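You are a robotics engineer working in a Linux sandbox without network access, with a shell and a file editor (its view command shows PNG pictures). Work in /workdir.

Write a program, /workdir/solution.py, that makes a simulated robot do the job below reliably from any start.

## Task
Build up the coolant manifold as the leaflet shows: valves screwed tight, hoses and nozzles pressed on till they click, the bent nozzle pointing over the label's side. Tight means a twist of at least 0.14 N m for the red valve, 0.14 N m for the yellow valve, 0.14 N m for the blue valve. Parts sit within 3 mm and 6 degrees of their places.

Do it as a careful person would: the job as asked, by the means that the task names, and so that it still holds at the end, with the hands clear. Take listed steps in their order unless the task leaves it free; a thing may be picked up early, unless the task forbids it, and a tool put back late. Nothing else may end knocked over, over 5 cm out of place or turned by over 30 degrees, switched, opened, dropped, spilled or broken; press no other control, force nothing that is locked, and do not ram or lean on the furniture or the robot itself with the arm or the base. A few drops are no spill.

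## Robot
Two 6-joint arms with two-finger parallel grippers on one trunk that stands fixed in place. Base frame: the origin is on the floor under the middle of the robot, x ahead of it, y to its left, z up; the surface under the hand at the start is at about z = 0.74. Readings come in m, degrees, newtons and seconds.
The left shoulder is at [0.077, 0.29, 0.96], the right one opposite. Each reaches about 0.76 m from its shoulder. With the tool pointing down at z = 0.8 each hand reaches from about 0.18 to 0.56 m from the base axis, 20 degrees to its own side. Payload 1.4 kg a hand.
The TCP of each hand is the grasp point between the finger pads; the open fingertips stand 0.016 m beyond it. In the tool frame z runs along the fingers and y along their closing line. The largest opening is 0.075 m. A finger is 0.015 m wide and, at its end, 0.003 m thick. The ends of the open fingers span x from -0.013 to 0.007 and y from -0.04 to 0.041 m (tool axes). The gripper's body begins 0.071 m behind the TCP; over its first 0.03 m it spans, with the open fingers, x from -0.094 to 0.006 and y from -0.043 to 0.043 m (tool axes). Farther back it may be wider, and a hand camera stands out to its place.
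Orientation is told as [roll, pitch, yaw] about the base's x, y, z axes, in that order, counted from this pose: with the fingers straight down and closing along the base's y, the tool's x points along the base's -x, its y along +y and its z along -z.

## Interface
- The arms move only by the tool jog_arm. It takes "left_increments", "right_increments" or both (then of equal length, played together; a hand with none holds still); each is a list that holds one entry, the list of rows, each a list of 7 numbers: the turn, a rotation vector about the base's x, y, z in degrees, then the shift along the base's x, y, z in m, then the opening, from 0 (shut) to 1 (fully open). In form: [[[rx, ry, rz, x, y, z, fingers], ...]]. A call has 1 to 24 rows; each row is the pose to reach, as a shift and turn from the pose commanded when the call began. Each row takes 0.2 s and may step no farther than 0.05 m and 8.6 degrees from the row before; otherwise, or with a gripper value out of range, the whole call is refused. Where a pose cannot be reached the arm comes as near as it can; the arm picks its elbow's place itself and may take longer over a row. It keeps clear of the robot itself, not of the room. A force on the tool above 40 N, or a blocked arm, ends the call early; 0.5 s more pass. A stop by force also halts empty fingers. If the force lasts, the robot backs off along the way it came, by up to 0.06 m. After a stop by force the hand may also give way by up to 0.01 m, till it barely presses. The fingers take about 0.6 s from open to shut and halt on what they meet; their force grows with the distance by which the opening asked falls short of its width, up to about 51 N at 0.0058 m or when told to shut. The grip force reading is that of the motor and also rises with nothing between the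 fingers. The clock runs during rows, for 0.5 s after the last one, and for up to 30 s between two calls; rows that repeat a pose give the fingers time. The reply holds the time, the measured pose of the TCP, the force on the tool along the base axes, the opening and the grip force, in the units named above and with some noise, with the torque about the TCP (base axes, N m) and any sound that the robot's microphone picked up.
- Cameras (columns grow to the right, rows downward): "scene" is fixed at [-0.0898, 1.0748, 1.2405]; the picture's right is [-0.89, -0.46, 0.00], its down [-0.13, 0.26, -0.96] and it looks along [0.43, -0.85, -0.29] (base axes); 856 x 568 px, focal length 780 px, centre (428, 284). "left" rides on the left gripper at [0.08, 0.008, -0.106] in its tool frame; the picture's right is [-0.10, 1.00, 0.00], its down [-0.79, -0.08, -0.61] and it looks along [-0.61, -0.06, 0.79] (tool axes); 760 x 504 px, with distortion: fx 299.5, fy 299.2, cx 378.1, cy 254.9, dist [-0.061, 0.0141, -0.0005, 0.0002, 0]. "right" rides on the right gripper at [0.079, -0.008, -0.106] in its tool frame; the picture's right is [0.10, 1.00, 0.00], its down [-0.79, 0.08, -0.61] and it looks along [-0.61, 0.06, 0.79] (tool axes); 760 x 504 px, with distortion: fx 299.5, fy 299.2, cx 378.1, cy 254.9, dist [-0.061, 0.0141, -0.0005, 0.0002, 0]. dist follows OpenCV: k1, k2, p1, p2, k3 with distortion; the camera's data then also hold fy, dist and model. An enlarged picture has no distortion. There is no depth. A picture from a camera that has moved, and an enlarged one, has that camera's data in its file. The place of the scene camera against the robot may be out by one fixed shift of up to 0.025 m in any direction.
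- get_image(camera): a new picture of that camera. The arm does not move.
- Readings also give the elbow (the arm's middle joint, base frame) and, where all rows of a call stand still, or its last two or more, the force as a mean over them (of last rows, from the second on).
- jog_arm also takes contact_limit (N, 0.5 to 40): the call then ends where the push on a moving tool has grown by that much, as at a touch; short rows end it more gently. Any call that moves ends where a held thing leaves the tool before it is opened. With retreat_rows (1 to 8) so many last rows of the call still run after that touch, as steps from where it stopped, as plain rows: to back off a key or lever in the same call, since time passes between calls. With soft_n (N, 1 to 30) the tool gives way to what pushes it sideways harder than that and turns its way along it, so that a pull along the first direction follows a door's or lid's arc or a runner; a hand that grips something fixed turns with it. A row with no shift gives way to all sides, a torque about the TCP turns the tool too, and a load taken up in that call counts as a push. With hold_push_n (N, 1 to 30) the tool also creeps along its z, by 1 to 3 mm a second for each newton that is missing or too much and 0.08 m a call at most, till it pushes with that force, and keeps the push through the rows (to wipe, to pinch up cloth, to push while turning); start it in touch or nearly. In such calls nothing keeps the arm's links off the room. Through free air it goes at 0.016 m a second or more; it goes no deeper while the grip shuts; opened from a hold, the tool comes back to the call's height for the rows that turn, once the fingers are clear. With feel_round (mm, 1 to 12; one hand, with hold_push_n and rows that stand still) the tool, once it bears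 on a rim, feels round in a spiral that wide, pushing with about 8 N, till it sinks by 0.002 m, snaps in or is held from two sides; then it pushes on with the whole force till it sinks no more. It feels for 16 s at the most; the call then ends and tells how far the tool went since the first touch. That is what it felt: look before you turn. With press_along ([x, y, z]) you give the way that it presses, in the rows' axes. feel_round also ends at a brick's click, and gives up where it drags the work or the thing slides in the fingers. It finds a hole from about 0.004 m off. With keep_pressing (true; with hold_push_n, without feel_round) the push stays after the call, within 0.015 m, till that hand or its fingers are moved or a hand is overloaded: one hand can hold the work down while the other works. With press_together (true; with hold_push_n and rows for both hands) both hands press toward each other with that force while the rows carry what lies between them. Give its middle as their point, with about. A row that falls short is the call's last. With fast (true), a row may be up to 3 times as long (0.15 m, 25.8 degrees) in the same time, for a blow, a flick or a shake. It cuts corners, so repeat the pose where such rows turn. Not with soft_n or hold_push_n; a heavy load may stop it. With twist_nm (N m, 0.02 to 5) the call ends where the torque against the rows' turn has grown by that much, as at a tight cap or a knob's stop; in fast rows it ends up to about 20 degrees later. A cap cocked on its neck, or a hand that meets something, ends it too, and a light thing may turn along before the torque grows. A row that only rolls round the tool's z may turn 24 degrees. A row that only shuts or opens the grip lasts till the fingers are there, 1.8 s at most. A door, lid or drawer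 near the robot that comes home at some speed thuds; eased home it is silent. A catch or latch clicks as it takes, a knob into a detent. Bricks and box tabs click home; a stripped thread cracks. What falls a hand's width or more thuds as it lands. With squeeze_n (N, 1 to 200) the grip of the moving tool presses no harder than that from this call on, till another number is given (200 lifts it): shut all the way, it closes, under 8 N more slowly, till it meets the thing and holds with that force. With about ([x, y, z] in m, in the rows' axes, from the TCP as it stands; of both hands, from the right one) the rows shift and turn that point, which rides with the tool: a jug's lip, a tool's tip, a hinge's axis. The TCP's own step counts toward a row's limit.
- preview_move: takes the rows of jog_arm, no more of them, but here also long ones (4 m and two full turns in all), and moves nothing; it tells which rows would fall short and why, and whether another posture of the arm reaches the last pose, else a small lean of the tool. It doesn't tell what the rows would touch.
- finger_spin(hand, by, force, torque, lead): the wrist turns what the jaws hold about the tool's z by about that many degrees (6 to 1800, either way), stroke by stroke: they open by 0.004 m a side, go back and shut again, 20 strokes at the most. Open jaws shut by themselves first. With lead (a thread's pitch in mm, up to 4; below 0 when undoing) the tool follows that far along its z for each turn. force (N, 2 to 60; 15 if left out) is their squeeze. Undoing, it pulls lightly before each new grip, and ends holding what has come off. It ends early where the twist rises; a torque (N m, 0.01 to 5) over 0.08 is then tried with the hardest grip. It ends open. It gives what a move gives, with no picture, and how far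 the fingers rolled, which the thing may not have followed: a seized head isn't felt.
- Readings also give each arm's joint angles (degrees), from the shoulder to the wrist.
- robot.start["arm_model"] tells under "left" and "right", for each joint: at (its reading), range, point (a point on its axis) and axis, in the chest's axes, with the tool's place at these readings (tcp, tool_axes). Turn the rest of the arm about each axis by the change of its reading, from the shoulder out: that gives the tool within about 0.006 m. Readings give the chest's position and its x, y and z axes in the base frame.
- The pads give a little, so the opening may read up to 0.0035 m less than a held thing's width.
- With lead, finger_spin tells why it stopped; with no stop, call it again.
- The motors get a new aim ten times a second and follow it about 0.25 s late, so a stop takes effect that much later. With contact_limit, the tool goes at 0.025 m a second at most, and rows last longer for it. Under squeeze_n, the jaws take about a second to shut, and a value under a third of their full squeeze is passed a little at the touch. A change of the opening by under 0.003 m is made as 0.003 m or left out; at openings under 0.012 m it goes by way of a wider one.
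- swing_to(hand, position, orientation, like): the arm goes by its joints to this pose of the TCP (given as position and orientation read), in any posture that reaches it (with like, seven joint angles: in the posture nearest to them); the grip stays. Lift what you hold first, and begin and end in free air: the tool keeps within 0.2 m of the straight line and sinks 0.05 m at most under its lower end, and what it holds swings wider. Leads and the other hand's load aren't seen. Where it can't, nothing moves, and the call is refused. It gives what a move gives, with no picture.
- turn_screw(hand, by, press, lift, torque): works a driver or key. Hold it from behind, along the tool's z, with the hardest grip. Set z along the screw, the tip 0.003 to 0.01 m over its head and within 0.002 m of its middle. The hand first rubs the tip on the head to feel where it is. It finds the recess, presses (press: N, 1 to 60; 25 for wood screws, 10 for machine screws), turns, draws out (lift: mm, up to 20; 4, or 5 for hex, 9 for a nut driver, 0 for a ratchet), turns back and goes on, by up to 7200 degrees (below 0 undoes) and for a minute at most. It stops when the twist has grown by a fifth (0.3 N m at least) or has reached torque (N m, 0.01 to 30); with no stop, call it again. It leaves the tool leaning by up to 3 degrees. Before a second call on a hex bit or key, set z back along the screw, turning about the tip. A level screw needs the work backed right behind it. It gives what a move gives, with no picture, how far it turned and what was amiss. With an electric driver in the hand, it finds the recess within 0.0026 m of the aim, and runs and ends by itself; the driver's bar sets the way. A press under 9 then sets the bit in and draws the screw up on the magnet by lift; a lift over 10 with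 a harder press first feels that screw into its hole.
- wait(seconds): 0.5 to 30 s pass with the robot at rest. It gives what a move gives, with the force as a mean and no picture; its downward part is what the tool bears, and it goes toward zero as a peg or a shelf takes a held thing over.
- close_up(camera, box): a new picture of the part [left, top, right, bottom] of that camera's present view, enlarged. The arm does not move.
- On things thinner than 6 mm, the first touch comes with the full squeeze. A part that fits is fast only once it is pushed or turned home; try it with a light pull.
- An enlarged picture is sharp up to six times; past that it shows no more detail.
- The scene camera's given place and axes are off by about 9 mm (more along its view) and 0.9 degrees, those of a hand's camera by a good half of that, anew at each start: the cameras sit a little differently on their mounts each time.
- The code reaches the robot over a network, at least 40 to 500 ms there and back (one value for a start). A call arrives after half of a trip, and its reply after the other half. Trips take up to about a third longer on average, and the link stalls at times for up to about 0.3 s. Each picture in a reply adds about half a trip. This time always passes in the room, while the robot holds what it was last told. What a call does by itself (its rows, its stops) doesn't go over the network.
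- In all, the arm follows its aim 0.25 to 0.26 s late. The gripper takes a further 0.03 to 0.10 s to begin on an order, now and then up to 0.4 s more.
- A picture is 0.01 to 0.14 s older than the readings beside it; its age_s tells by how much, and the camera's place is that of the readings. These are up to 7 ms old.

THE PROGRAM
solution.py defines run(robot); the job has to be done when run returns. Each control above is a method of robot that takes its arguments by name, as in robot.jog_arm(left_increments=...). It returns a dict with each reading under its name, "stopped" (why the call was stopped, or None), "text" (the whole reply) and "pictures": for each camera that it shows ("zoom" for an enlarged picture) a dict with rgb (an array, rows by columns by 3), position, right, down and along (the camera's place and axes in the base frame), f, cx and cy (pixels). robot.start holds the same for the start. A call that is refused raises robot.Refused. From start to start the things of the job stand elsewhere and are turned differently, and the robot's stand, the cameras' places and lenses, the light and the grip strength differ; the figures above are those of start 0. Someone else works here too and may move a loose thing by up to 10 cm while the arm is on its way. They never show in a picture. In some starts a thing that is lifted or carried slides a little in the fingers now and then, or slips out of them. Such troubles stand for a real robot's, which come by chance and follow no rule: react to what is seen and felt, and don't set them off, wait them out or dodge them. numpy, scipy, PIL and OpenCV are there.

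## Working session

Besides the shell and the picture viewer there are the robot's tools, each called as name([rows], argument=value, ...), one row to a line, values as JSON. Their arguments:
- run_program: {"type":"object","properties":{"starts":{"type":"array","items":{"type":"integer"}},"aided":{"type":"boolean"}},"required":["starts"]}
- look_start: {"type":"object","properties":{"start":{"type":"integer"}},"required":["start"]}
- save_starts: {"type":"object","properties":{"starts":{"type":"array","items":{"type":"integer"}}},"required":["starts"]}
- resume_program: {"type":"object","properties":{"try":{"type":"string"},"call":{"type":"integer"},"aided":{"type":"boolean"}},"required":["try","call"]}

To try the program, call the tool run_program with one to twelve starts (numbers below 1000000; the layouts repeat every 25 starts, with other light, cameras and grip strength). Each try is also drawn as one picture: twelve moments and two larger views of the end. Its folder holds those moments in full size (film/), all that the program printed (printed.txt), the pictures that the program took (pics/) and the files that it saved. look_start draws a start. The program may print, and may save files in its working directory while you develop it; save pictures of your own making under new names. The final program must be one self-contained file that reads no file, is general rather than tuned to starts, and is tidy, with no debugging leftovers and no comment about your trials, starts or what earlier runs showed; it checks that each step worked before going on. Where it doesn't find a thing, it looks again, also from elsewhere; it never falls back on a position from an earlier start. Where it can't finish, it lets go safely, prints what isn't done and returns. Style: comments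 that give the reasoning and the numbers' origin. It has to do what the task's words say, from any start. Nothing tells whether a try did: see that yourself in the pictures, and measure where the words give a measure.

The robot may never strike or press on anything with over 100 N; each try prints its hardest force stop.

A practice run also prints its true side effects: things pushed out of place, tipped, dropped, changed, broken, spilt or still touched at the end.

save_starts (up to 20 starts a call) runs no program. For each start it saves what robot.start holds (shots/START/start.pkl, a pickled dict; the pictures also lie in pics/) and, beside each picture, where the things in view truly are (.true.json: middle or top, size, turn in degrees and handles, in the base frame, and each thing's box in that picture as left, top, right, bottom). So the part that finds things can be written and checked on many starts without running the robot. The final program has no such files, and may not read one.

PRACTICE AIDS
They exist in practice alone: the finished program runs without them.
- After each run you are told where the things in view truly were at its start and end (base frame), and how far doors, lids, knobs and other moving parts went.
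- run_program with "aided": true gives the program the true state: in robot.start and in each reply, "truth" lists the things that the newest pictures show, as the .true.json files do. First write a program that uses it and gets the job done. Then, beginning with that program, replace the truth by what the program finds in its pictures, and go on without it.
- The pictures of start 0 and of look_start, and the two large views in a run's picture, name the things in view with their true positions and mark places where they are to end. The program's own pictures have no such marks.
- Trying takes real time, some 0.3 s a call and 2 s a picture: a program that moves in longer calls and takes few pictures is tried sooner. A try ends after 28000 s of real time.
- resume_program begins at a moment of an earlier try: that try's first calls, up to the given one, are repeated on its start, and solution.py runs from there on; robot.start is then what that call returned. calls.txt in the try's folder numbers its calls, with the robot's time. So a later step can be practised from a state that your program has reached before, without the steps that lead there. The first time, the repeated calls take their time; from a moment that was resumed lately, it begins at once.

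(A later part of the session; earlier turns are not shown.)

```bash
cd /workdir/dev; sed -n 1,480p /tmp/final.py
```

```text
"""Builds up the coolant manifold: three valves are screwed in, then three hoses and three nozzles are pressed on.

The arms are soft, and their readings are off by more than the parts' play. So the work rests on three things:
 - A model of each arm: friction, sag and fixed errors. The errors are measured first, on the manifold's coloured rings.
 - The parts' outlines, fitted to enlarged pictures of the hand cameras. Things that have to meet are measured in one
   picture, so that what is left of the arm's errors cancels between them.
 - A loop that takes one step at a time, chosen from what is then seen, felt and heard. So a part that was moved, that
   slid or that slipped is sought and taken anew.

Units are metres, degrees and newtons; shapes are given in millimetres. Poses are 4 x 4 matrices, and most functions take
stacks of them. T is a pose in the base frame, M that of the manifold, X a pose in a camera's frame, G the tool's pose
in a part's frame, H a held part's pose in the tool frame, and q the six joint angles of an arm.
"""
import copy
import itertools

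import cv2
import numpy as np
from numpy.linalg import inv, norm
from scipy.spatial.transform import Rotation

# ---- Geometry ------------------------------------------------------------------------------------------------------------

UP = np.array([0.0, 0.0, 1.0])
# From the task: the bench's height, the side of each arm, and the tool's axes with the fingers straight down.
TABLE = 0.74
SIDE = {'left': 1.0, 'right': -1.0}
DOWN = np.diag([-1.0, 1.0, -1.0])


def unit(v):
    v = np.asarray(v, float)
    return v / norm(v, axis=-1, keepdims=True)


def ramp(x, zero, one):
    """A soft threshold, which rises from 0 to 1 as x goes from zero to one."""
    return np.clip((x - zero) / (one - zero), 0.0, 1.0)


def grid(*ranges):
    """All combinations of these values, as one flat array for each range."""
    return [axis.ravel().astype(float) for axis in np.meshgrid(*ranges, indexing='ij')]


def rot(degrees):
    return Rotation.from_rotvec(degrees, degrees=True).as_matrix()


def rotvec(R):
    return Rotation.from_matrix(R).as_rotvec(degrees=True)


def turned(axis, degrees):
    return rot(np.multiply.outer(degrees, axis))


def pose(R=None, p=None):
    R = np.eye(3) if R is None else np.asarray(R)
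    p = np.zeros(3) if p is None else np.asarray(p)
    T = np.zeros(np.broadcast_shapes(R.shape[:-2], p.shape[:-1]) + (4, 4))
    T[..., :3, :3], T[..., :3, 3], T[..., 3, 3] = R, p, 1.0
    return T


def about_z(degrees):
    return pose(turned(UP, degrees))


def turn_of(T):
    return np.degrees(np.arctan2(T[1, 0], T[0, 0]))


def apply(T, P):
    return np.asarray(P) @ np.swapaxes(T[..., :3, :3], -1, -2) + (T[..., None, :3, 3] if T.ndim > 2 else T[:3, 3])


def shifted(T, shift):
    return pose(T[..., :3, :3], T[..., :3, 3] + shift)


def departure(X0, X):
    """The step from X0 to X in X0's own axes: a rotation vector in radians, then a shift."""
    D = inv(X0) @ X
    return np.concatenate([Rotation.from_matrix(D[..., :3, :3]).as_rotvec(), D[..., :3, 3]], -1)


def nudge(X, step):
    """The pose that departs from X by this step."""
    return X @ pose(Rotation.from_rotvec(step[:3]).as_matrix(), step[3:])


def spread(degrees, metres):
    """The covariance of a departure that is known to within so many degrees and metres."""
    return np.diag(np.r_[np.radians(np.broadcast_to(degrees, 3)), np.broadcast_to(metres, 3)] ** 2)


def near(T0, T1, metres=0.02, degrees=14):
    turn = rotvec(T0[..., :3, :3] @ T1[:3, :3].T)
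    return (norm((T0 - T1)[..., :3, 3], axis=-1) < metres) & (norm(turn, axis=-1) < degrees)


def between(T0, T1, step):
    """Poses along the straight way from T0 to T1, without T0, at most step and 5 degrees apart."""
    spin, shift = rotvec(T1[:3, :3] @ T0[:3, :3].T), T1[:3, 3] - T0[:3, 3]
    n = int(np.ceil(max(1, norm(shift) / step, norm(spin) / 5)))
    k = np.arange(1, n + 1)[:, None] / n
    return pose(rot(spin * k) @ T0[:3, :3], T0[:3, 3] + shift * k)


def aiming(heading, lean):
    """The tool's axes when the fingers lean this far from straight down, toward this heading."""
    return turned(UP, heading) @ turned([0, -1.0, 0], lean) @ DOWN


# ---- The arms' kinematics ------------------------------------------------------------------------------------------------

# Worked out from the joints' points and axes in robot.start['arm_model']. The joints are: a swing about the vertical,
# three pitches (shoulder, elbow, wrist), the hand's tilt and its roll. The elbow is straight at FORE_BEND degrees.
SHOULDER = {hand: np.array([0.06, 0.3 * side, 0.96]) for hand, side in SIDE.items()}
SHOULDER_OUT, UPPER, FORE, FORE_BEND, WRIST = 0.02, 0.264, 0.2522, 13.76, 0.074
WRIST_IN_TOOL = np.array([-0.044, 0.0, -0.1663])
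# The model's ranges, but the wrist's pitch keeps 7 degrees short of folding in, and the elbow 8 degrees short of
# straight, where the robot's own solver may flip it over.
LIMITS = np.array([[-148, 148], [-88, 118], [22, 175], [-88, 81], [-88, 88], [-118, 118]], float)


def fk(hand, q):
    """The tool's pose, and the places of the elbow and the wrist."""
    q = np.asarray(q, float)
    a = np.radians(q)
    out = np.stack([np.cos(a[..., 0]), np.sin(a[..., 0]), np.zeros(q.shape[:-1])], -1)

    def ray(angle):
        return np.sin(angle)[..., None] * out + np.cos(angle)[..., None] * UP

    pitch = a[..., 1] + a[..., 2] + a[..., 3]
    elbow = SHOULDER[hand] + SHOULDER_OUT * out + UPPER * ray(a[..., 1])
    wrist = elbow + FORE * ray(a[..., 1] + a[..., 2] - np.radians(FORE_BEND))
    R = np.stack([ray(pitch + np.pi / 2), np.cross(UP, out), ray(pitch)], -1)
    R = R @ Rotation.from_euler('XZ', a[..., 4:6].reshape(-1, 2)).as_matrix().reshape(R.shape)
    return pose(R, wrist + WRIST * ray(pitch) - R @ WRIST_IN_TOOL), elbow, wrist


def ik(hand, T, elbow=FORE_BEND):
    """Joint angles for T, with the elbow bent at least so far, and the margin to the nearest limit in degrees.
    Toward full stretch, 2 mm of spare reach count as a degree."""
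    R = T[..., :3, :3]
    w = T[..., :3, 3] + R @ WRIST_IN_TOOL - SHOULDER[hand]
    q1 = np.arctan2(w[..., 1], w[..., 0])
    out = np.stack([np.cos(q1), np.sin(q1), 0 * q1], -1)
    z = R[..., :, 2]
    q5 = np.arcsin(np.clip(-(z * np.cross(UP, out)).sum(-1), -1, 1))
    pitch = np.arctan2((z * out).sum(-1), z[..., 2]) % (2 * np.pi)
    tilt_axis = np.cos(pitch)[..., None] * out - np.sin(pitch)[..., None] * UP
    q6 = np.arctan2(-(R[..., :, 1] * tilt_axis).sum(-1), (R[..., :, 0] * tilt_axis).sum(-1))
    r = np.hypot(w[..., 0], w[..., 1]) - SHOULDER_OUT - WRIST * np.sin(pitch)
    h = w[..., 2] - WRIST * np.cos(pitch)
    span = np.hypot(r, h)
    bend = np.arccos(np.clip((span ** 2 - UPPER ** 2 - FORE ** 2) / (2 * UPPER * FORE), -1, 1))
    bend = np.maximum(bend, np.radians(elbow - FORE_BEND))
    q2 = np.arctan2(r, h) - np.arctan2(FORE * np.sin(bend), UPPER + FORE * np.cos(bend))
    q3 = bend + np.radians(FORE_BEND)
    q = np.degrees(np.stack([q1, q2, q3, pitch - q2 - q3, q5, q6], -1))
    room = np.minimum(q - LIMITS[:, 0], LIMITS[:, 1] - q)
    room[..., 2] = np.minimum(LIMITS[2, 1] - q[..., 2], (UPPER + FORE - span) * 500)
    return q, room.min(-1)


def read_pose(reply, hand):
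    R = Rotation.from_euler('xyz', reply[hand + '_orientation'], degrees=True).as_matrix() @ DOWN
    return pose(R, reply[hand + '_position'])


def robot_joints(hand, q):
    """The same angles as the robot counts them: seven, of which the third is fixed, and mirrored for the left arm."""
    sign = -SIDE[hand]
    return [float(angle) for angle in (sign * q[0], q[1], 0, q[2], q[3], 90 + sign * q[4], sign * q[5])]


# ---- Pictures, and fitting outlines to them ------------------------------------------------------------------------------


def chroma(rgb):
    """Red and blue against green, in logarithms: shade leaves these alone, and a camera's colour cast only shifts them."""
    logs = np.log(rgb + 4.0)
    return logs[..., 0] - logs[..., 1], logs[..., 2] - logs[..., 1]


def likeness(rgb, colour, cast):
    """How much pixels look like a colour, from 0 to 1. Each range of hue and strength spans what that material shows from
    shadow to highlight, and fades out toward its neighbours."""
    u, v = chroma(rgb)
    u, v = u - cast[0], v - cast[1]
    hue, strength = np.degrees(np.arctan2(v, u)), np.hypot(u, v)
    green = -(0.86 * u + 0.51 * v)
    if colour == 'red':
        return ramp(hue, -40, -28) * ramp(hue, 30, 15) * ramp(strength, 0.2, 0.5)
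    if colour == 'yellow':
        return ramp(hue, -115, -100) * ramp(hue, -58, -68) * ramp(strength, 0.35, 0.7)
    if colour == 'brass':
        return ramp(hue, -115, -100) * ramp(hue, -40, -52) * ramp(strength, 0.35, 0.7)
    if colour == 'blue':
        return ramp(hue, 85, 105) * ramp(hue, 170, 150) * ramp(strength, 0.15, 0.35)
    if colour == 'wood':
        return ramp(hue, -76, -68) * ramp(hue, -28, -38) * ramp(strength, 0.15, 0.3) * ramp(strength, 1.3, 1.0)
    if colour == 'bench':
        return ramp(green, 0.09, 0.16) * ramp(np.abs(0.51 * u - 0.86 * v), 0.22, 0.12)
    return ramp(green, 0.18, 0.10) * ramp(strength, 0.28, 0.16)  # grey


def colour_cast(rgb):
    """A camera's cast, told by the green bench, which fills most of a hand's view and has a chroma of (-0.2, -0.12)."""
    smooth = cv2.blur(rgb.astype(np.float32), (3, 3))[::2, ::2]
    u, v = chroma(smooth)
    green = (u < -0.08) & (u > -0.45) & (v < -0.03) & (v > -0.4) & (smooth[..., 1] > 70)
    return np.array([np.median(u[green]) + 0.2, np.median(v[green]) + 0.12])


class Picture:
    """A picture with its lens (OpenCV's model), and maps of its colours that are made when first needed."""

    def __init__(self, data, cast):
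        self.rgb = data['rgb']
        self.smooth = cv2.GaussianBlur(self.rgb.astype(np.float32), (0, 0), 0.7)
        self.size = np.array(self.rgb.shape[1::-1])
        self.f = np.array([data['f'], data.get('fy', data['f'])])
        self.centre = np.array([data['cx'], data['cy']]) - 0.5
        self.dist = data.get('dist')
        self.cast = cast
        self.maps = {}

    def project(self, P):
        xy = P[..., :2] / np.maximum(P[..., 2:], 0.005)
        if self.dist is not None:
            k1, k2, p1, p2, _ = self.dist
            x, y = xy[..., 0], xy[..., 1]
            r2 = np.minimum(x * x + y * y, 3.0)
            s = 1 + k1 * r2 + k2 * r2 * r2
            xy = np.stack([x * s + 2 * p1 * x * y + p2 * (r2 + 2 * x * x),
                           y * s + 2 * p2 * x * y + p1 * (r2 + 2 * y * y)], -1)
        return xy * self.f + self.centre

    def ray(self, uv):
        """The inverse of project, at a depth of 1."""
        uv = np.asarray(uv, float)
        xy = (uv - self.centre) / self.f
        for _ in range(6):
            P = np.concatenate([xy, np.ones_like(xy[..., :1])], -1)
            xy = xy + (uv - self.project(P)) / self.f
        return P

    def inside(self, uv, border=0):
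        return ((uv >= border) & (uv <= self.size - 1 - border)).all(-1)

    def map(self, colour):
        if colour not in self.maps:
            self.maps[colour] = likeness(self.smooth, colour, self.cast).astype(np.float32)
        return self.maps[colour]

    @property
    def bench_level(self):
        """The bench's brightness, against which dark and bright things are told in any light."""
        return np.median(self.smooth[::4, ::4, 1][self.map('bench')[::4, ::4] > 0.5].tolist() or [120])


def sample(image, uv):
    uv = uv.astype(np.float32)
    return cv2.remap(image, uv[..., 0], uv[..., 1], cv2.INTER_LINEAR, borderMode=cv2.BORDER_REPLICATE)


def lathe(profile_mm, n=32):
    """Points round z for a profile of (height, radius). A body is a list of such convex pieces, each with its colour, or
    None where it only hides things. The radius is grown so that the polygon is as wide as the circle, on average."""
    a = np.arange(n) * 2 * np.pi / n
    z, r = np.array(profile_mm, float).T / 1000
    r = r[:, None] * (1 + (1 - np.cos(np.pi / n)) * 2 / 3)
    return np.stack(np.broadcast_arrays(r * np.cos(a), r * np.sin(a), z[:, None]), -1).reshape(-1, 3)


def block(x, y, z):
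    return np.array([[a, b, c] for a in x for b in y for c in z], float) / 1000


def placed(body, T):
    return [(apply(T, points), colour) for points, colour in body]


def draw(mask, uv, value=1):
    hull = cv2.convexHull(np.clip(uv, -4000, 4000).astype(np.float32))
    cv2.fillConvexPoly(mask, np.round(hull * 8).astype(np.int32), value, shift=3)


def grown(mask, pixels):
    return cv2.dilate(mask, cv2.getStructuringElement(cv2.MORPH_ELLIPSE, (2 * round(pixels) + 1,) * 2))


def silhouette(picture, body, X):
    mask = np.zeros(picture.rgb.shape[:2], np.uint8)
    for points, _ in body:
        P = apply(X, points)
        P = P[P[:, 2] > 0.01]
        if len(P) > 3:
            draw(mask, picture.project(P))
    return mask


def outline(picture, body, X, hidden):
    """Some 260 points on the body's visible outline, in its own frame, with their outward normals in the picture and their
    colours. A piece's rim counts only where just outside it there is neither the body nor a hidden pixel."""
    rims = []
    mask = silhouette(picture, body, X)
    for points, colour in body:
        P = apply(X, points)
        if colour is None or P[:, 2].min() < 0.02:
            continue
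        order = cv2.convexHull((P[:, :2] / P[:, 2:]).astype(np.float32), returnPoints=False).ravel()
        ring = points[np.append(order, order[0])]
        run = np.append(0, np.cumsum(norm(np.diff(picture.project(apply(X, ring)), axis=0), axis=1)))
        rims.append((ring, run, colour))
    spacing = max(2.0, min(8.0, sum(run[-1] for _, run, _ in rims) / 260))
    found = [np.zeros((0, 3)), np.zeros((0, 2)), np.zeros(0, 'U6')]
    for ring, run, colour in rims:
        at = np.arange(0.5 * spacing, run[-1], spacing)[:, None] + [0, -1, 1]
        P = np.stack([np.interp(at, run, ring[:, k], period=run[-1]) for k in range(3)], -1)
        uv = picture.project(apply(X, P.reshape(-1, 3))).reshape(-1, 3, 2)
        along = unit(uv[:, 2] - uv[:, 1] + 1e-9)
        normal = np.stack([along[:, 1], -along[:, 0]], -1)
        keep = picture.inside(uv[:, 0], 4)
        x, y = np.clip(np.round(uv[:, 0] + 2.2 * normal), 0, picture.size - 1).astype(int).T
        keep &= (mask[y, x] == 0) & (hidden[y, x] == 0)
        new = P[keep, 0], normal[keep], np.full(keep.sum(), colour, 'U6')
        found = [np.concatenate(pair) for pair in zip(found, new)]
    return found


def find_edges(picture, uv, normal, colours, reach, per_mm):
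    """For each outline point: how far along its normal the best edge lies, within reach pixels, and how sure that is. A
    good edge has the part's colour within 2 mm inside it, and not just outside it."""
    deep = int(np.clip(2 * per_mm, 3, 20))
    steps = np.arange(-reach - deep - 1, reach + deep + 2)
    line = uv[:, None] + steps[:, None] * normal[:, None]
    along = normal[:, None, ::-1] * [1, -1]
    rgb = sum(sample(picture.smooth, line + k * along) for k in (-1, 0, 1)) / 3
    # Grain grows with the root of the brightness, so slopes of that root count alike in light and shade.
    root = np.sqrt(rgb + 10)
    slope = norm(np.roll(root, -1, 1) - np.roll(root, 1, 1), axis=2)
    same = np.zeros(line.shape[:2])
    for colour in set(colours):
        same[colours == colour] = likeness(rgb[colours == colour], colour, picture.cast)

    def at(values, offset):
        return values[:, deep + 1 + offset:][:, :2 * reach + 1]

    def most(values, offsets):
        return np.maximum.reduce([at(values, k) for k in offsets])

    before, here, after = at(slope, -1), at(slope, 0), at(slope, 1)
    sharp = np.maximum(here - np.minimum(at(slope, -3), at(slope, 3)), 0)
    coloured = (np.minimum(here / 1.2, 1 + here / 20) * (0.03 + most(same, range(-deep, -1)))
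                * (1 - 0.93 * at(same, 3)))
    # Shadows and steel are grey, too. So a grey part's edge has to be sharp, with no other edge close outside it.
    plain = (np.minimum(sharp / 0.5, 1 + sharp / 20) * (0.25 + 0.75 * most(same, range(-deep, -1)))
             * (1 - 0.5 * at(same, 3)))
    if deep > 5:
        plain *= 1 - 0.6 * ramp(most(slope, range(4, deep * 2 // 3 + 1)), 0.3, 0.7)
    score = np.where((colours == 'grey')[:, None], plain, coloured)
    score *= (here >= before) & (here >= after) & (here > 0.2)
    offsets = np.arange(-reach, reach + 1)
    score *= np.exp(-0.75 * (offsets / reach) ** 2)
    best = score.argmax(1)
    rows = np.arange(len(best))
    # A parabola through the slope's peak places the edge between pixels.
    a, b, c = before[rows, best], here[rows, best], after[rows, best]
    shift = offsets[best] + np.clip(0.5 * (a - c) / np.minimum(a - 2 * b + c, -1e-6), -0.5, 0.5)
    return shift, np.minimum(score[rows, best] * 2.5, 1.0)


def edge_terms(picture, body, X, hidden, reach):
    """For each outline point: how it moves with the six freedoms of the pose, how far it should, and its weight."""
    points, normal, colours = outline(picture, body, X, hidden)
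    if not len(points):
        return np.zeros((0, 6)), np.zeros(0), np.zeros(0)
    uv = picture.project(apply(X, points))
    per_mm = picture.f[0] / np.median(apply(X, points)[:, 2]) / 1000
    shift, weight = find_edges(picture, uv, normal, colours, reach, per_mm)
    motions = [np.cross(axis, points) for axis in np.eye(3)] + list(np.eye(3))
    J = np.stack([((picture.project(apply(X, points + 1e-6 * m)) - uv) * normal).sum(1) / 1e-6 for m in motions], 1)
    return J, shift, weight


def fit(picture, hidden, body, X, covariance, reaches, X0=None):
    """Move the body from X till its outline lies on the picture's edges, seeking these within each of the reaches in
    turn. X0 (or X) is believed within this covariance, and stray edges count ever less (Geman-McClure weights).
    Gives the pose, its covariance, and the share of the outline that lies within 1.3 pixels of a sure edge."""
    X0 = X if X0 is None else X0
    prior = inv(covariance)
    for reach in reaches:
        J, shift, weight = edge_terms(picture, body, X, hidden, reach)
        step, off = np.zeros(6), departure(X0, X)
        for scale in (reach, reach / 2, max(reach / 4, 0.7), max(reach / 6, 0.6)):
            w = weight / (1 + ((shift - J @ step) / scale) ** 2) ** 2 / max(2.0, reach / 2) ** 2
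            H = (J.T * w) @ J + prior
            step = np.linalg.solve(H, (J.T * w) @ shift - prior @ off)
        X = nudge(X, step)
    good = (np.abs(shift - J @ step) < 1.3) & (weight > 0.3)
    return X, inv(H), good.sum() / max(len(good), 20)


# ---- Shapes --------------------------------------------------------------------------------------------------------------

# All sizes here (mm) are measured in enlarged pictures of the things. The manifold's frame has its origin on the bench
# under the middle port, and y along the row of ports toward the red one. Its label is on the side of -x. A part's frame has
# its origin at the end that goes on first, and z along its axis.
COLOURS = ('red', 'yellow', 'blue')
PORT_SPACING, RING_RADIUS, BLOCK_TOP, RING_TOP = 75.0, 15.8, 28.0, 39.7
SPOUT_HEIGHT, SPOUT_LENGTH = 29.6, 21.6
PORTS = {colour: np.array([0, k * PORT_SPACING, RING_TOP]) / 1000 for colour, k in zip(COLOURS, (1, 0, -1))}
RINGS = [(lathe([(BLOCK_TOP, RING_RADIUS), (RING_TOP - 1, RING_RADIUS), (RING_TOP, RING_RADIUS - 1)])
          + port * [1, 1, 0], colour) for colour, port in PORTS.items()]
# The rings, the block, its base plate and the inlet.
MANIFOLD = RINGS + [(block([-19.5, 19.5], [-105, 105], [0, BLOCK_TOP]), None),
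                    (block([-23.5, 23.5], [-129, 129], [0, 3]), None), (block([-8, 8], [-113, -105], [6, 22]), None)]


def ball(top):
    """The ball of 14 mm on which the next part's socket sits, with its flat top at this height."""
    return lathe([(top - 12, 5), (top - 9.5, 6.5), (top - 7, 7), (top - 5, 7), (top - 2.5, 6.2), (top - 1, 5.27), (top, 3.9)])


def valve(colour):
    """From below: thread, brass nut, coloured body with a collar, and ball."""
    return [(lathe([(0, 4.9), (2.5, 4.9)]), 'brass'), (lathe([(2.5, 5.7), (9, 5.7)]), None),
            (lathe([(9, 13), (10, 13.9), (22, 13.9), (23, 13)]), 'brass'),
            (lathe([(23, 11), (47, 11), (49, 9)]), colour), (lathe([(31.3, 12.4), (38.5, 12.4)]), colour),
            (ball(61), colour)]


def hose(links):
    """A socket, so many links of 16 mm, and a ball."""
    body = [(lathe([(0, 10.2), (0.7, 11), (12, 11), (16.3, 6.4)]), 'grey')]
    body += [(lathe([(z, 10.4), (z + 1, 11), (z + 7.8, 11), (z + 15.8, 6.7)]), 'grey') for z in 16 * np.arange(1, links + 1)]
    return body + [(ball(27.5 + 16 * links), 'grey')]


def nozzle(colour):
    """A socket with a cone (red), a blade along y (yellow) or a spout along -x (blue). So at a turn of 0 in the manifold's
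    frame, both of the last point as the leaflet shows."""
    body = [lathe([(0, 10.3), (0.7, 11), (12.1, 11)]), lathe([(12.1, 10.45), (15, 10.45), (20.8, 6.8)])]
    if colour == 'red':
        body += [lathe([(20.8, 6.8), (44.5, 2.85)])]
    elif colour == 'yellow':
        body += [np.vstack([block([-3.1, 3.1], [-5.4, 5.4], [20.8]), block([-3.3, 3.3], [-15.7, 15.7], [39.7, 41.8]),
                            block([-2.7, 2.7], [-15.1, 15.1], [42.4])])]
    else:
        body += [lathe([(20.8, 6.85), (35.6, 6.85), (37.9, 4.4)]),
                 apply(pose(rot([0, -90, 0]), SPOUT_HEIGHT / 1000 * UP), lathe([(3, 5.55), (SPOUT_LENGTH, 3.4)]))]
    return [(points, colour) for points in body]


def finger(side, gap, grow):
    """One finger in the tool frame: a triangular plate, flat inside, thickening toward its root."""
    inner = gap * 500 - grow
    return np.vstack([block([x0 - grow, 6 + grow], [side * inner, side * (inner + thick + 2 * grow)], [z])
                      for x0, thick, z in ((-6, 3, 16 + grow), (-94, 30, -71))])


def gripper(gap, grow):
    """What the hand hides from its own camera, grown by so many mm; the spans are those that the task gives."""
    return [(finger(side, gap, grow), None) for side in (-1, 1)] + [(block([-94, 8], [-50, 50], [-100, -66]), None)]


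# ---- Driving a soft arm --------------------------------------------------------------------------------------------------

# A joint is a spring behind dry friction: it moves only once its command leads it by BAND degrees, and by DRAG more for
# each N m of weight that it carries; the middle of that band shifts by BIAS for each N m. These come from the
# differences between commands and readings. STIFFNESS (N m a degree) is the reckoned torque over that difference.
BAND = np.array([0.37, 0.42, 0.45, 1.15, 1.15, 0.9])
DRAG = np.array([0, 0.15, 0.125, 0, 0, 0])
BIAS = np.array([0, -0.025, -0.035, 0, -0.15, 0])
```

```bash
cd /workdir/dev; cat calib.py parts.py
```

```text
from core import *
#BEGIN

# ---- Measuring the manifold's place and the arms' errors -----------------------------------------------------------------

# How large the 15 errors may be (see true_joints): the task's 2 to 6 degrees at the hand, most of it in the light wrist,
# its 0.5 degrees and 5 mm for the camera, and a stand that is placed a little differently each time.
ERROR_SPREAD = np.array([1.2, 1.2, 1.2, 4, 2, 3] + [0.6] * 3 + [4, 4, 6] + [18, 4, 8])
# The corner of a fingertip that its camera sees topmost, with the fingers shut (tool frame).
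APEX = np.array([0.0047, 0.0025, 0.016])


def blobs(view, colour, least):
    count, _, stats, centres = cv2.connectedComponentsWithStats((view.map(colour) > 0.5).astype(np.uint8))
    return [(centres[k], stats[k, 4]) for k in range(1, count) if stats[k, 4] >= least]


def ring_guesses(view):
    """Poses of the manifold in the camera's frame, from pairs of spots that may be two of its rings. Their known spacing
    gives the distance; the camera may still be tilted by some degrees, so several slopes are tried."""
    C = view.camera
    spots = {colour: [(C[:3, :3] @ view.ray(uv), area) for uv, area in blobs(view, colour, 60)] for colour in COLOURS}
    found = []
    for one, other in itertools.combinations(COLOURS, 2):
        for (a, area_a), (b, area_b), slope in itertools.product(spots[one], spots[other], (-0.15, -0.07, 0, 0.07, 0.15)):
            normal = np.array([0, slope, 1])
            if max(a @ normal, b @ normal) > -0.1:
                continue
            A, B = -a / (a @ normal), -b / (b @ normal)
            scale = (PORTS[one] - PORTS[other])[1] / norm(A - B)
            areas = np.array([area_a / (a @ normal) ** 2, area_b / (b @ normal) ** 2]) * (scale / view.f[0]) ** 2
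            along = unit(A - B)
            up = unit(UP - along * along[2])
            origin = C[:3, 3] + scale * A - along * PORTS[one][1] - 0.036 * up
            M = pose(np.stack([np.cross(along, up), along, up], 1), origin)
            # A ring shows about 800 square mm. All three have to show their colour just inside their upper rim.
            if 3e-4 < areas.min() and areas.max() < 2.5e-3 and abs(M[2, 3] - TABLE) < 0.06:
                X = inv(C) @ M
                rims = {colour: apply(X, 0.85 * points[32:64] + 0.15 * PORTS[colour]) for points, colour in RINGS}
                match = [sample(view.map(colour), view.project(rim)[None]).mean() for colour, rim in rims.items()]
                found.append((min(match) + sum(match), X))
    return [X for match, X in sorted(found, key=lambda entry: -entry[0])[:3] if match > 2.2]


def find_rings(view):
    """The manifold's pose in the camera's frame and its covariance, if three quarters of the rings' outline fit."""
    for X in ring_guesses(view):
        X, covariance, share = fit(view, view.hidden, RINGS, X, spread(8, 0.02), (12, 8, 6, 4, 3, 3, 3))
        if share > 0.75:
            return X, covariance
    return None


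def find_tips(views):
    """The pixels of the two open fingertips, or None; they tie the camera to the fingers. The black fingers stay put while
    the scene changes, so they alone are dark in the second brightest of several pictures."""
    view = views[0]
    X = inv(view.arm.read_mount)
    bright = np.sort([v.rgb.sum(2, np.float32) for v in views], 0)[-2]
    bright = cv2.resize(bright, None, fx=4, fy=4, interpolation=cv2.INTER_CUBIC)
    tips = []
    for side in (-1, 1):
        u, v = np.round(4 * view.project(apply(X, [-0.01, side * (view.gap / 2 + 0.004), -0.025]))).astype(int)
        tip = np.round(4 * view.project(apply(X, APEX * [1, side, 1] + [0, side * view.gap / 2, 0]))).astype(int)
        dark = np.median(bright[v - 8:v + 8, u - 8:u + 8])
        light = np.percentile(bright[tip[1] - 160:tip[1], tip[0] - 120:tip[0] + 120], 15)
        labels = cv2.connectedComponents((bright < (dark + light) / 2).astype(np.uint8))[1]
        rows, columns = np.nonzero(labels[:, tip[0] - 120:tip[0] + 120] == labels[v, u])
        if not len(rows) or abs(rows.min() - tip[1]) > 120:
            return None
        tips.append([columns[rows < rows.min() + 6].mean() + tip[0] - 120 + 0.5, rows.min()])
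    return np.array(tips) / 4 - 0.5


class Calibration:
    """The manifold's place (x and y in mm, and its turn) and both arms' errors, as they best explain all sightings of the
    rings and of the fingertips."""

    def __init__(self, arms):
        self.arms, self.place = arms, None
        self.sightings = {arm: [] for arm in arms}

    @staticmethod
    def pose_of(place):
        return pose(rot([0, 0, place[2]]), [place[0] / 1000, place[1] / 1000, TABLE])

    @property
    def manifold(self):
        return self.pose_of(self.place)

    def add(self, view, X, covariance):
        # To the fit's own scatter comes what the arm's model leaves open; three rings in a row tell little of a roll about
        # it.
        weight = np.linalg.cholesky(inv(covariance + spread([0.2, 1.0, 0.2], 0.0007)))
        self.sightings[view.arm].append((view.read, view.way, X, weight))
        if self.place is None:
            M = view.camera @ X
            self.place = np.r_[M[:2, 3] * 1000, turn_of(M)]
        self.solve()

    def misfit(self, arm, place, errors):
        """All that is left unexplained for this arm, each in units of its own scatter."""
        parts = [errors / ERROR_SPREAD]
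        mount = true_mount(arm.read_mount, errors)
        if arm.tips is not None:
            tips = [APEX * [1, side, 1] + [0, side * 0.0375, 0] for side in (-1, 1)]
            parts.append((arm.lens.project(apply(inv(mount), tips)) - arm.tips).ravel() / 0.7)
        if self.sightings[arm]:
            read, way, X, weight = (np.array(column) for column in zip(*self.sightings[arm]))
            expected = inv(true_tool(arm.hand, true_joints(read, way, errors), errors) @ mount) @ self.pose_of(place)
            parts.append(np.einsum('nij,ni->nj', weight, departure(X, expected)).ravel())
        return np.concatenate(parts)

    def solve(self):
        """Gauss-Newton steps, with Cauchy weights that narrow, so that a false sighting drops out."""
        for scale in (30, 8, 3, 3):
            H, g = 1e-6 * np.eye(33), np.zeros(33)
            for n, arm in enumerate(self.arms):
                x = np.r_[self.place, arm.errors]
                r = self.misfit(arm, x[:3], x[3:])
                J = np.stack([(self.misfit(arm, y[:3], y[3:]) - r) / 0.01 for y in x + 0.01 * np.eye(18)], 1)
                w = 1 / (1 + (r / scale) ** 2)
                count = 6 * len(self.sightings[arm])
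                if count:
                    w[-count:] /= np.repeat(1 + ((r[-count:].reshape(-1, 6) ** 2).sum(1) / (3 * scale) ** 2) ** 2, 6)
                index = np.r_[0:3, 3 + 15 * n:18 + 15 * n]
                H[np.ix_(index, index)] += (J.T * w) @ J
                g[index] += (J.T * w) @ r
            step = np.linalg.solve(H, g)
            self.place = self.place - step[:3]
            for n, arm in enumerate(self.arms):
                arm.errors = arm.errors - step[3 + 15 * n:18 + 15 * n]


from calib import *
#BEGIN

# ---- Finding the parts ---------------------------------------------------------------------------------------------------

class Kind:
    """A part: its shape, and how it lies on a level top (tilt of its axis, height of its middle, turns about its axis),
    which follows from its shape. rests are all its ways of lying or standing; a hose may stand on its 12 mm board."""

    def __init__(self, name, body, colour, length, tilt, height, rolls=(0,)):
        self.name, self.body, self.colour, self.length = name, body, colour, length / 1000
        self.family = name.split()[1]
        self.round = self.family != 'nozzle' or colour == 'red'
        self.points = np.vstack([points for points, _ in body])
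        self.middle = np.array([0, 0, self.length / 2])
        self.tilt, self.height, self.rolls = tilt, TABLE + height / 1000, rolls
        self.rests = [pose(rot([0, 0, heading]) @ rot([0, tilt, 0]) @ rot([0, 0, roll]), self.height * UP)
                      @ pose(p=-self.middle) for heading in range(0, 360, 12) for roll in rolls]
        if self.family != 'valve':
            self.rests += [pose(rot([0, 0, heading]), [0, 0, TABLE + (0.012 if self.family == 'hose' else 0)])
                           for heading in range(0, 1 if self.round else 360, 20)]


# In the leaflet's order. The first valve, hose and nozzle make one column, and so on.
VALVES = [Kind(colour + ' valve', valve(colour), colour, 61, 97, 13) for colour in COLOURS]
HOSES = [Kind(name + ' hose', hose(links), 'grey', 27.5 + 16 * links, 90, 11)
         for name, links in (('long', 4), ('short', 2), ('medium', 3))]
NOZZLES = [Kind('jet nozzle', nozzle('red'), 'red', 45, 104, 8), Kind('fan nozzle', nozzle('yellow'), 'yellow', 43, 104, 9),
           Kind('bent nozzle', nozzle('blue'), 'blue', 38, 100, 9.5, (105, -105))]
KINDS = VALVES + HOSES + NOZZLES


def evidence(view, colour):
    """How much each pixel looks like this colour of part; hoses are told from paper and steel by being dark."""
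    if colour != 'grey':
        return view.map(colour)
    if 'hose' not in view.maps:
        view.maps['hose'] = view.map('grey') * ramp(view.smooth[..., 1] / view.bench_level, 1.3, 1.05).astype(np.float32)
    return view.maps['hose']


class Patch:
    """The surroundings of one spot, as a camera aimed straight at it would show them, at 1.25 mm a pixel."""

    def __init__(self, view, spot, hidden, half=64):
        self.view = view
        self.axes = Rotation.align_vectors([unit(spot)], [UP])[0].as_matrix()
        self.f, self.half = norm(spot) / 0.00125, half
        self.uv = view.project(self.ray(np.stack(np.meshgrid(*[np.arange(2 * half + 1)] * 2), -1)))
        self.seen = (view.inside(self.uv) & (sample(hidden, self.uv) == 0)).astype(np.float32)
        self.maps = {}

    def ray(self, uv):
        return np.concatenate([(uv - self.half) / self.f, np.ones_like(uv[..., :1])], -1) @ self.axes.T

    def project(self, P):
        P = P @ self.axes
        return P[..., :2] / P[..., 2:] * self.f + self.half

    def gain(self, colour):
        """+1 where a pixel has the colour, -1 where it has not, 0 where it is hidden."""
        if colour not in self.maps:
            self.maps[colour] = (2 * sample(evidence(self.view, colour), self.uv) - 1) * self.seen
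        return self.maps[colour]

    def stencils(self, body, X):
        """The body's silhouette, colour by colour; its pieces are drawn from the farthest to the nearest."""
        masks = {}
        for points, colour in sorted(body, key=lambda piece: -apply(X, piece[0].mean(0))[2]):
            uv = self.project(apply(X, points))
            for other in masks.values():
                draw(other, uv, 0)
            draw(masks.setdefault(colour or 'brass', np.zeros(self.seen.shape, np.uint8)), uv)
        return masks

    def match(self, body, X, reach):
        """Slide the body's silhouette across the line of sight to where it covers most of its colours."""
        masks = self.stencils(body, X)
        x, y, w, h = cv2.boundingRect(sum(masks.values()))
        if not w:
            return -np.inf, X
        score = sum(cv2.matchTemplate(np.pad(self.gain(colour), reach)[y:y + h + 2 * reach, x:x + w + 2 * reach],
                                      mask[y:y + h, x:x + w].astype(np.float32), cv2.TM_CCORR)
                    for colour, mask in masks.items())
        _, best, _, at = cv2.minMaxLoc(score)
        return best, shifted(X, self.axes[:, :2] @ (np.array(at) - reach) * 0.00125)

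    def slide(self, kind, T, reach):
        """The same for a part at T in the base frame, which stays at its height."""
        C = self.view.camera
        score, X = self.match(kind.body, inv(C) @ T, reach)
        middle = apply(X, kind.middle)
        scale = (apply(T, kind.middle)[2] - C[2, 3]) / min(C[2, :3] @ middle, -0.001)
        return score, shifted(X, middle * (np.clip(scale, 0.8, 1.25) - 1))

    def spill(self, kind, X):
        """Pixels of the part's colour from 2 to 6 mm outside its silhouette: many, if it is a piece of a larger thing."""
        whole = sum(self.stencils(kind.body, X).values())
        return (self.gain(kind.colour)[grown(whole, 5) > grown(whole, 2)] > 0).sum()

    def judge(self, body, X):
        """Pixels explained, their share of the visible silhouette, and the share of the silhouette that is visible."""
        masks = self.stencils(body, X)
        score = sum((self.gain(colour) * mask).sum() for colour, mask in masks.items())
        whole = sum(masks.values())
        seen = (whole * self.seen).sum()
        return score, score / max(seen, 1), seen / max(whole.sum(), 1)


class Sighting:
    """One reading of a part's pose in a picture. A true one has some 0.8 of its outline on edges and of its silhouette
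    covered by its colour; a false one seldom has half of both, unless most of it is hidden."""

    def __init__(self, kind, view, X, edges, score, cover, visible):
        self.kind, self.view, self.X = kind, view, X
        self.edges, self.score, self.cover, self.visible = edges, score, cover, visible
        self.merit, self.support = score * (0.25 + edges), 0.0
        self.good = min(cover, edges) > (0.55 if visible > 0.5 else 0.68) and visible > 0.25

    @property
    def pose(self):
        return self.view.camera @ self.X

    @property
    def middle(self):
        return apply(self.pose, self.kind.middle)

    def compare(self, views):
        """Add up what this reading explains in all these pictures, near ones counting most; it may be 4 mm off in each."""
        T, total, weights = self.pose, 0.0, 1.0
        for view, hidden in views:
            X = inv(view.camera) @ T
            middle = apply(X, self.kind.middle)
            if middle[2] > 0.1 and view.inside(view.project(middle), 5):
                patch = Patch(view, middle, hidden, 48)
                score, X = patch.match(self.kind.body, X, 4)
                weight = min(1, 0.35 / middle[2]) ** 2
                total += weight * max(0, score - 1.5 * patch.spill(self.kind, X))
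                weights += weight * patch.judge(self.kind.body, X)[2]
        self.support = total / weights * ramp(self.edges, 0.4, 1.0) * (1 + 0.3 * self.visible)

    def covered_by(self, other):
        """Whether the other part, if it is there, accounts for the pixels that this reading comes from."""
        X = inv(self.view.camera) @ other.pose
        if norm(np.cross(apply(X, other.kind.middle), unit(apply(self.X, self.kind.middle)))) > 0.07:
            return False
        own = silhouette(self.view, self.kind.body, self.X)
        return (own & grown(silhouette(self.view, other.kind.body, X), 4)).sum() > 0.45 * own.sum()


def refine(kind, view, X, hidden, degrees=8, metres=0.005, first=4.0):
    """Fit the part's outline, starting from X, which is known to these degrees and metres in the base's axes. Edges are
    first sought within so many mm."""
    middle = apply(X, kind.middle)
    axes = np.kron(np.eye(2), (view.camera @ X)[:3, :3])
    prior = axes.T @ spread(degrees, metres) @ axes
    if kind.round:
        prior[2], prior[:, 2], prior[2, 2] = 0, 0, 1e-8
    per_mm = view.f[0] / middle[2] / 1000
    reaches = [max(3, round(mm * per_mm)) for mm in first * np.array([1, 1, 0.6, 0.4, 0.25, 0.1, 0])]
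    centred = pose(p=kind.middle)
    X, _, edges = fit(view, hidden, placed(kind.body, inv(centred)), X @ centred, prior, reaches)
    X = X @ inv(centred)
    return Sighting(kind, view, X, edges, *Patch(view, middle, hidden).judge(kind.body, X))


def identify(view, uv, kinds, hidden):
    """Those of these kinds of part, lying or standing, that best explain what the picture shows round this pixel."""
    C = view.camera
    patch = Patch(view, apply(inv(C), view.onto(uv, TABLE + 0.011)), hidden)
    sightings = []
    for kind in kinds:
        tries = []
        for rest in kind.rests:
            middle = apply(rest, kind.middle)
            tries.append(patch.slide(kind, shifted(rest, view.onto(uv, middle[2]) - middle), 20))
        tries.sort(key=lambda entry: -entry[0])
        # Only the three best poses that differ by 30 degrees or more are worth fitting.
        taken = []
        for score, X in tries:
            same = [X[:3, 2] @ Y[:3, 2] > 0.85 and (kind.round or X[:3, 0] @ Y[:3, 0] > 0.7) for Y in taken]
            if score > max(80, 0.7 * tries[0][0]) and len(taken) < 3 and not any(same):
                taken.append(X)
        sightings += [refine(kind, view, X, hidden) for X in taken]
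    best = max([seen.merit for seen in sightings], default=0)
    return [seen for seen in sightings if seen.merit > 0.55 * best and seen.cover > 0.4 and seen.edges > 0.45]


def on_seat(view, hidden, kind, poses):
    """The reading, if there is one, that the part stands at one of these poses."""
    X = [inv(view.camera) @ T for T in poses]
    if not X or not view.inside(view.project(apply(X[0], kind.middle)), 10):
        return []
    patch = Patch(view, apply(X[0], kind.middle), hidden)
    X = max((patch.match(kind.body, start, 4) for start in X), key=lambda tried: tried[0])[1]
    seen = refine(kind, view, X, hidden, degrees=[4, 4, 10], metres=0.003)
    return [seen] if seen.cover > 0.4 and seen.edges > 0.45 else []


def spots(view, colour, hidden):
    """Pixels in the middle of part-sized patches (150 to 6000 square mm) of this colour that border on the bench."""
    C = view.camera
    per_mm = view.f[0] / norm(view.onto(view.size / 2, TABLE) - C[:3, 3]) / 1000
    mask = ((evidence(view, colour) > 0.5) & (hidden == 0)).astype(np.uint8)
    mask = cv2.morphologyEx(mask, cv2.MORPH_OPEN, np.ones((max(3, round(3 * per_mm)),) * 2, np.uint8))
    count, labels, stats, centres = cv2.connectedComponentsWithStats(mask)
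    found = []
    for k in np.nonzero(stats[1:, 4] > 40)[0] + 1:
        P = view.onto(centres[k], TABLE + 0.011)
        scale = view.f[0] / apply(inv(C), P)[2] / 1000
        if 150 < stats[k, 4] / scale ** 2 < 6000 and norm(P - C[:3, 3]) < 0.6:
            own = (labels == k).astype(np.uint8)
            rim = (grown(own, 5 * scale) > grown(own, 2 * scale)) & (hidden == 0)
            if rim.any() and view.map('bench')[rim].mean() > 0.3:
                found.append(centres[k])
    return found


def find_parts(views, kinds, seats=None):
    """The poses of these kinds of part in (view, hidden pixels) pairs. One picture can't tell a standing hose from
    one that lies pointing away, so every reading of every picture is held against all the other pictures."""
    found = {}
    for colour in sorted({kind.colour for kind in kinds}):
        alike = [kind for kind in kinds if kind.colour == colour]
        sightings = [seen for view, hidden in views for uv in spots(view, colour, hidden) for seen in identify(view, uv, alike, hidden)]
        for (view, hidden), kind in itertools.product(views, alike):
            sightings += on_seat(view, hidden, kind, (seats or {}).get(kind, []))
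        for seen in sightings:
            seen.compare(views)
        sightings.sort(key=lambda seen: -seen.support)
        # Each kind takes its best reading that no other has taken; of all orders of choosing, the best in sum wins.
        best = 0, {}
        for order in itertools.permutations(alike):
            chosen = {}
            for kind in order:
                for seen in sightings:
                    if seen.kind is kind and seen.support > 0 and not any(
                            seen.covered_by(other) or other.covered_by(seen) for other in chosen.values()):
                        chosen[kind] = seen
                        break
            best = max(best, (sum(seen.support for seen in chosen.values()), chosen), key=lambda entry: entry[0])
        found.update(best[1])
    return found
```

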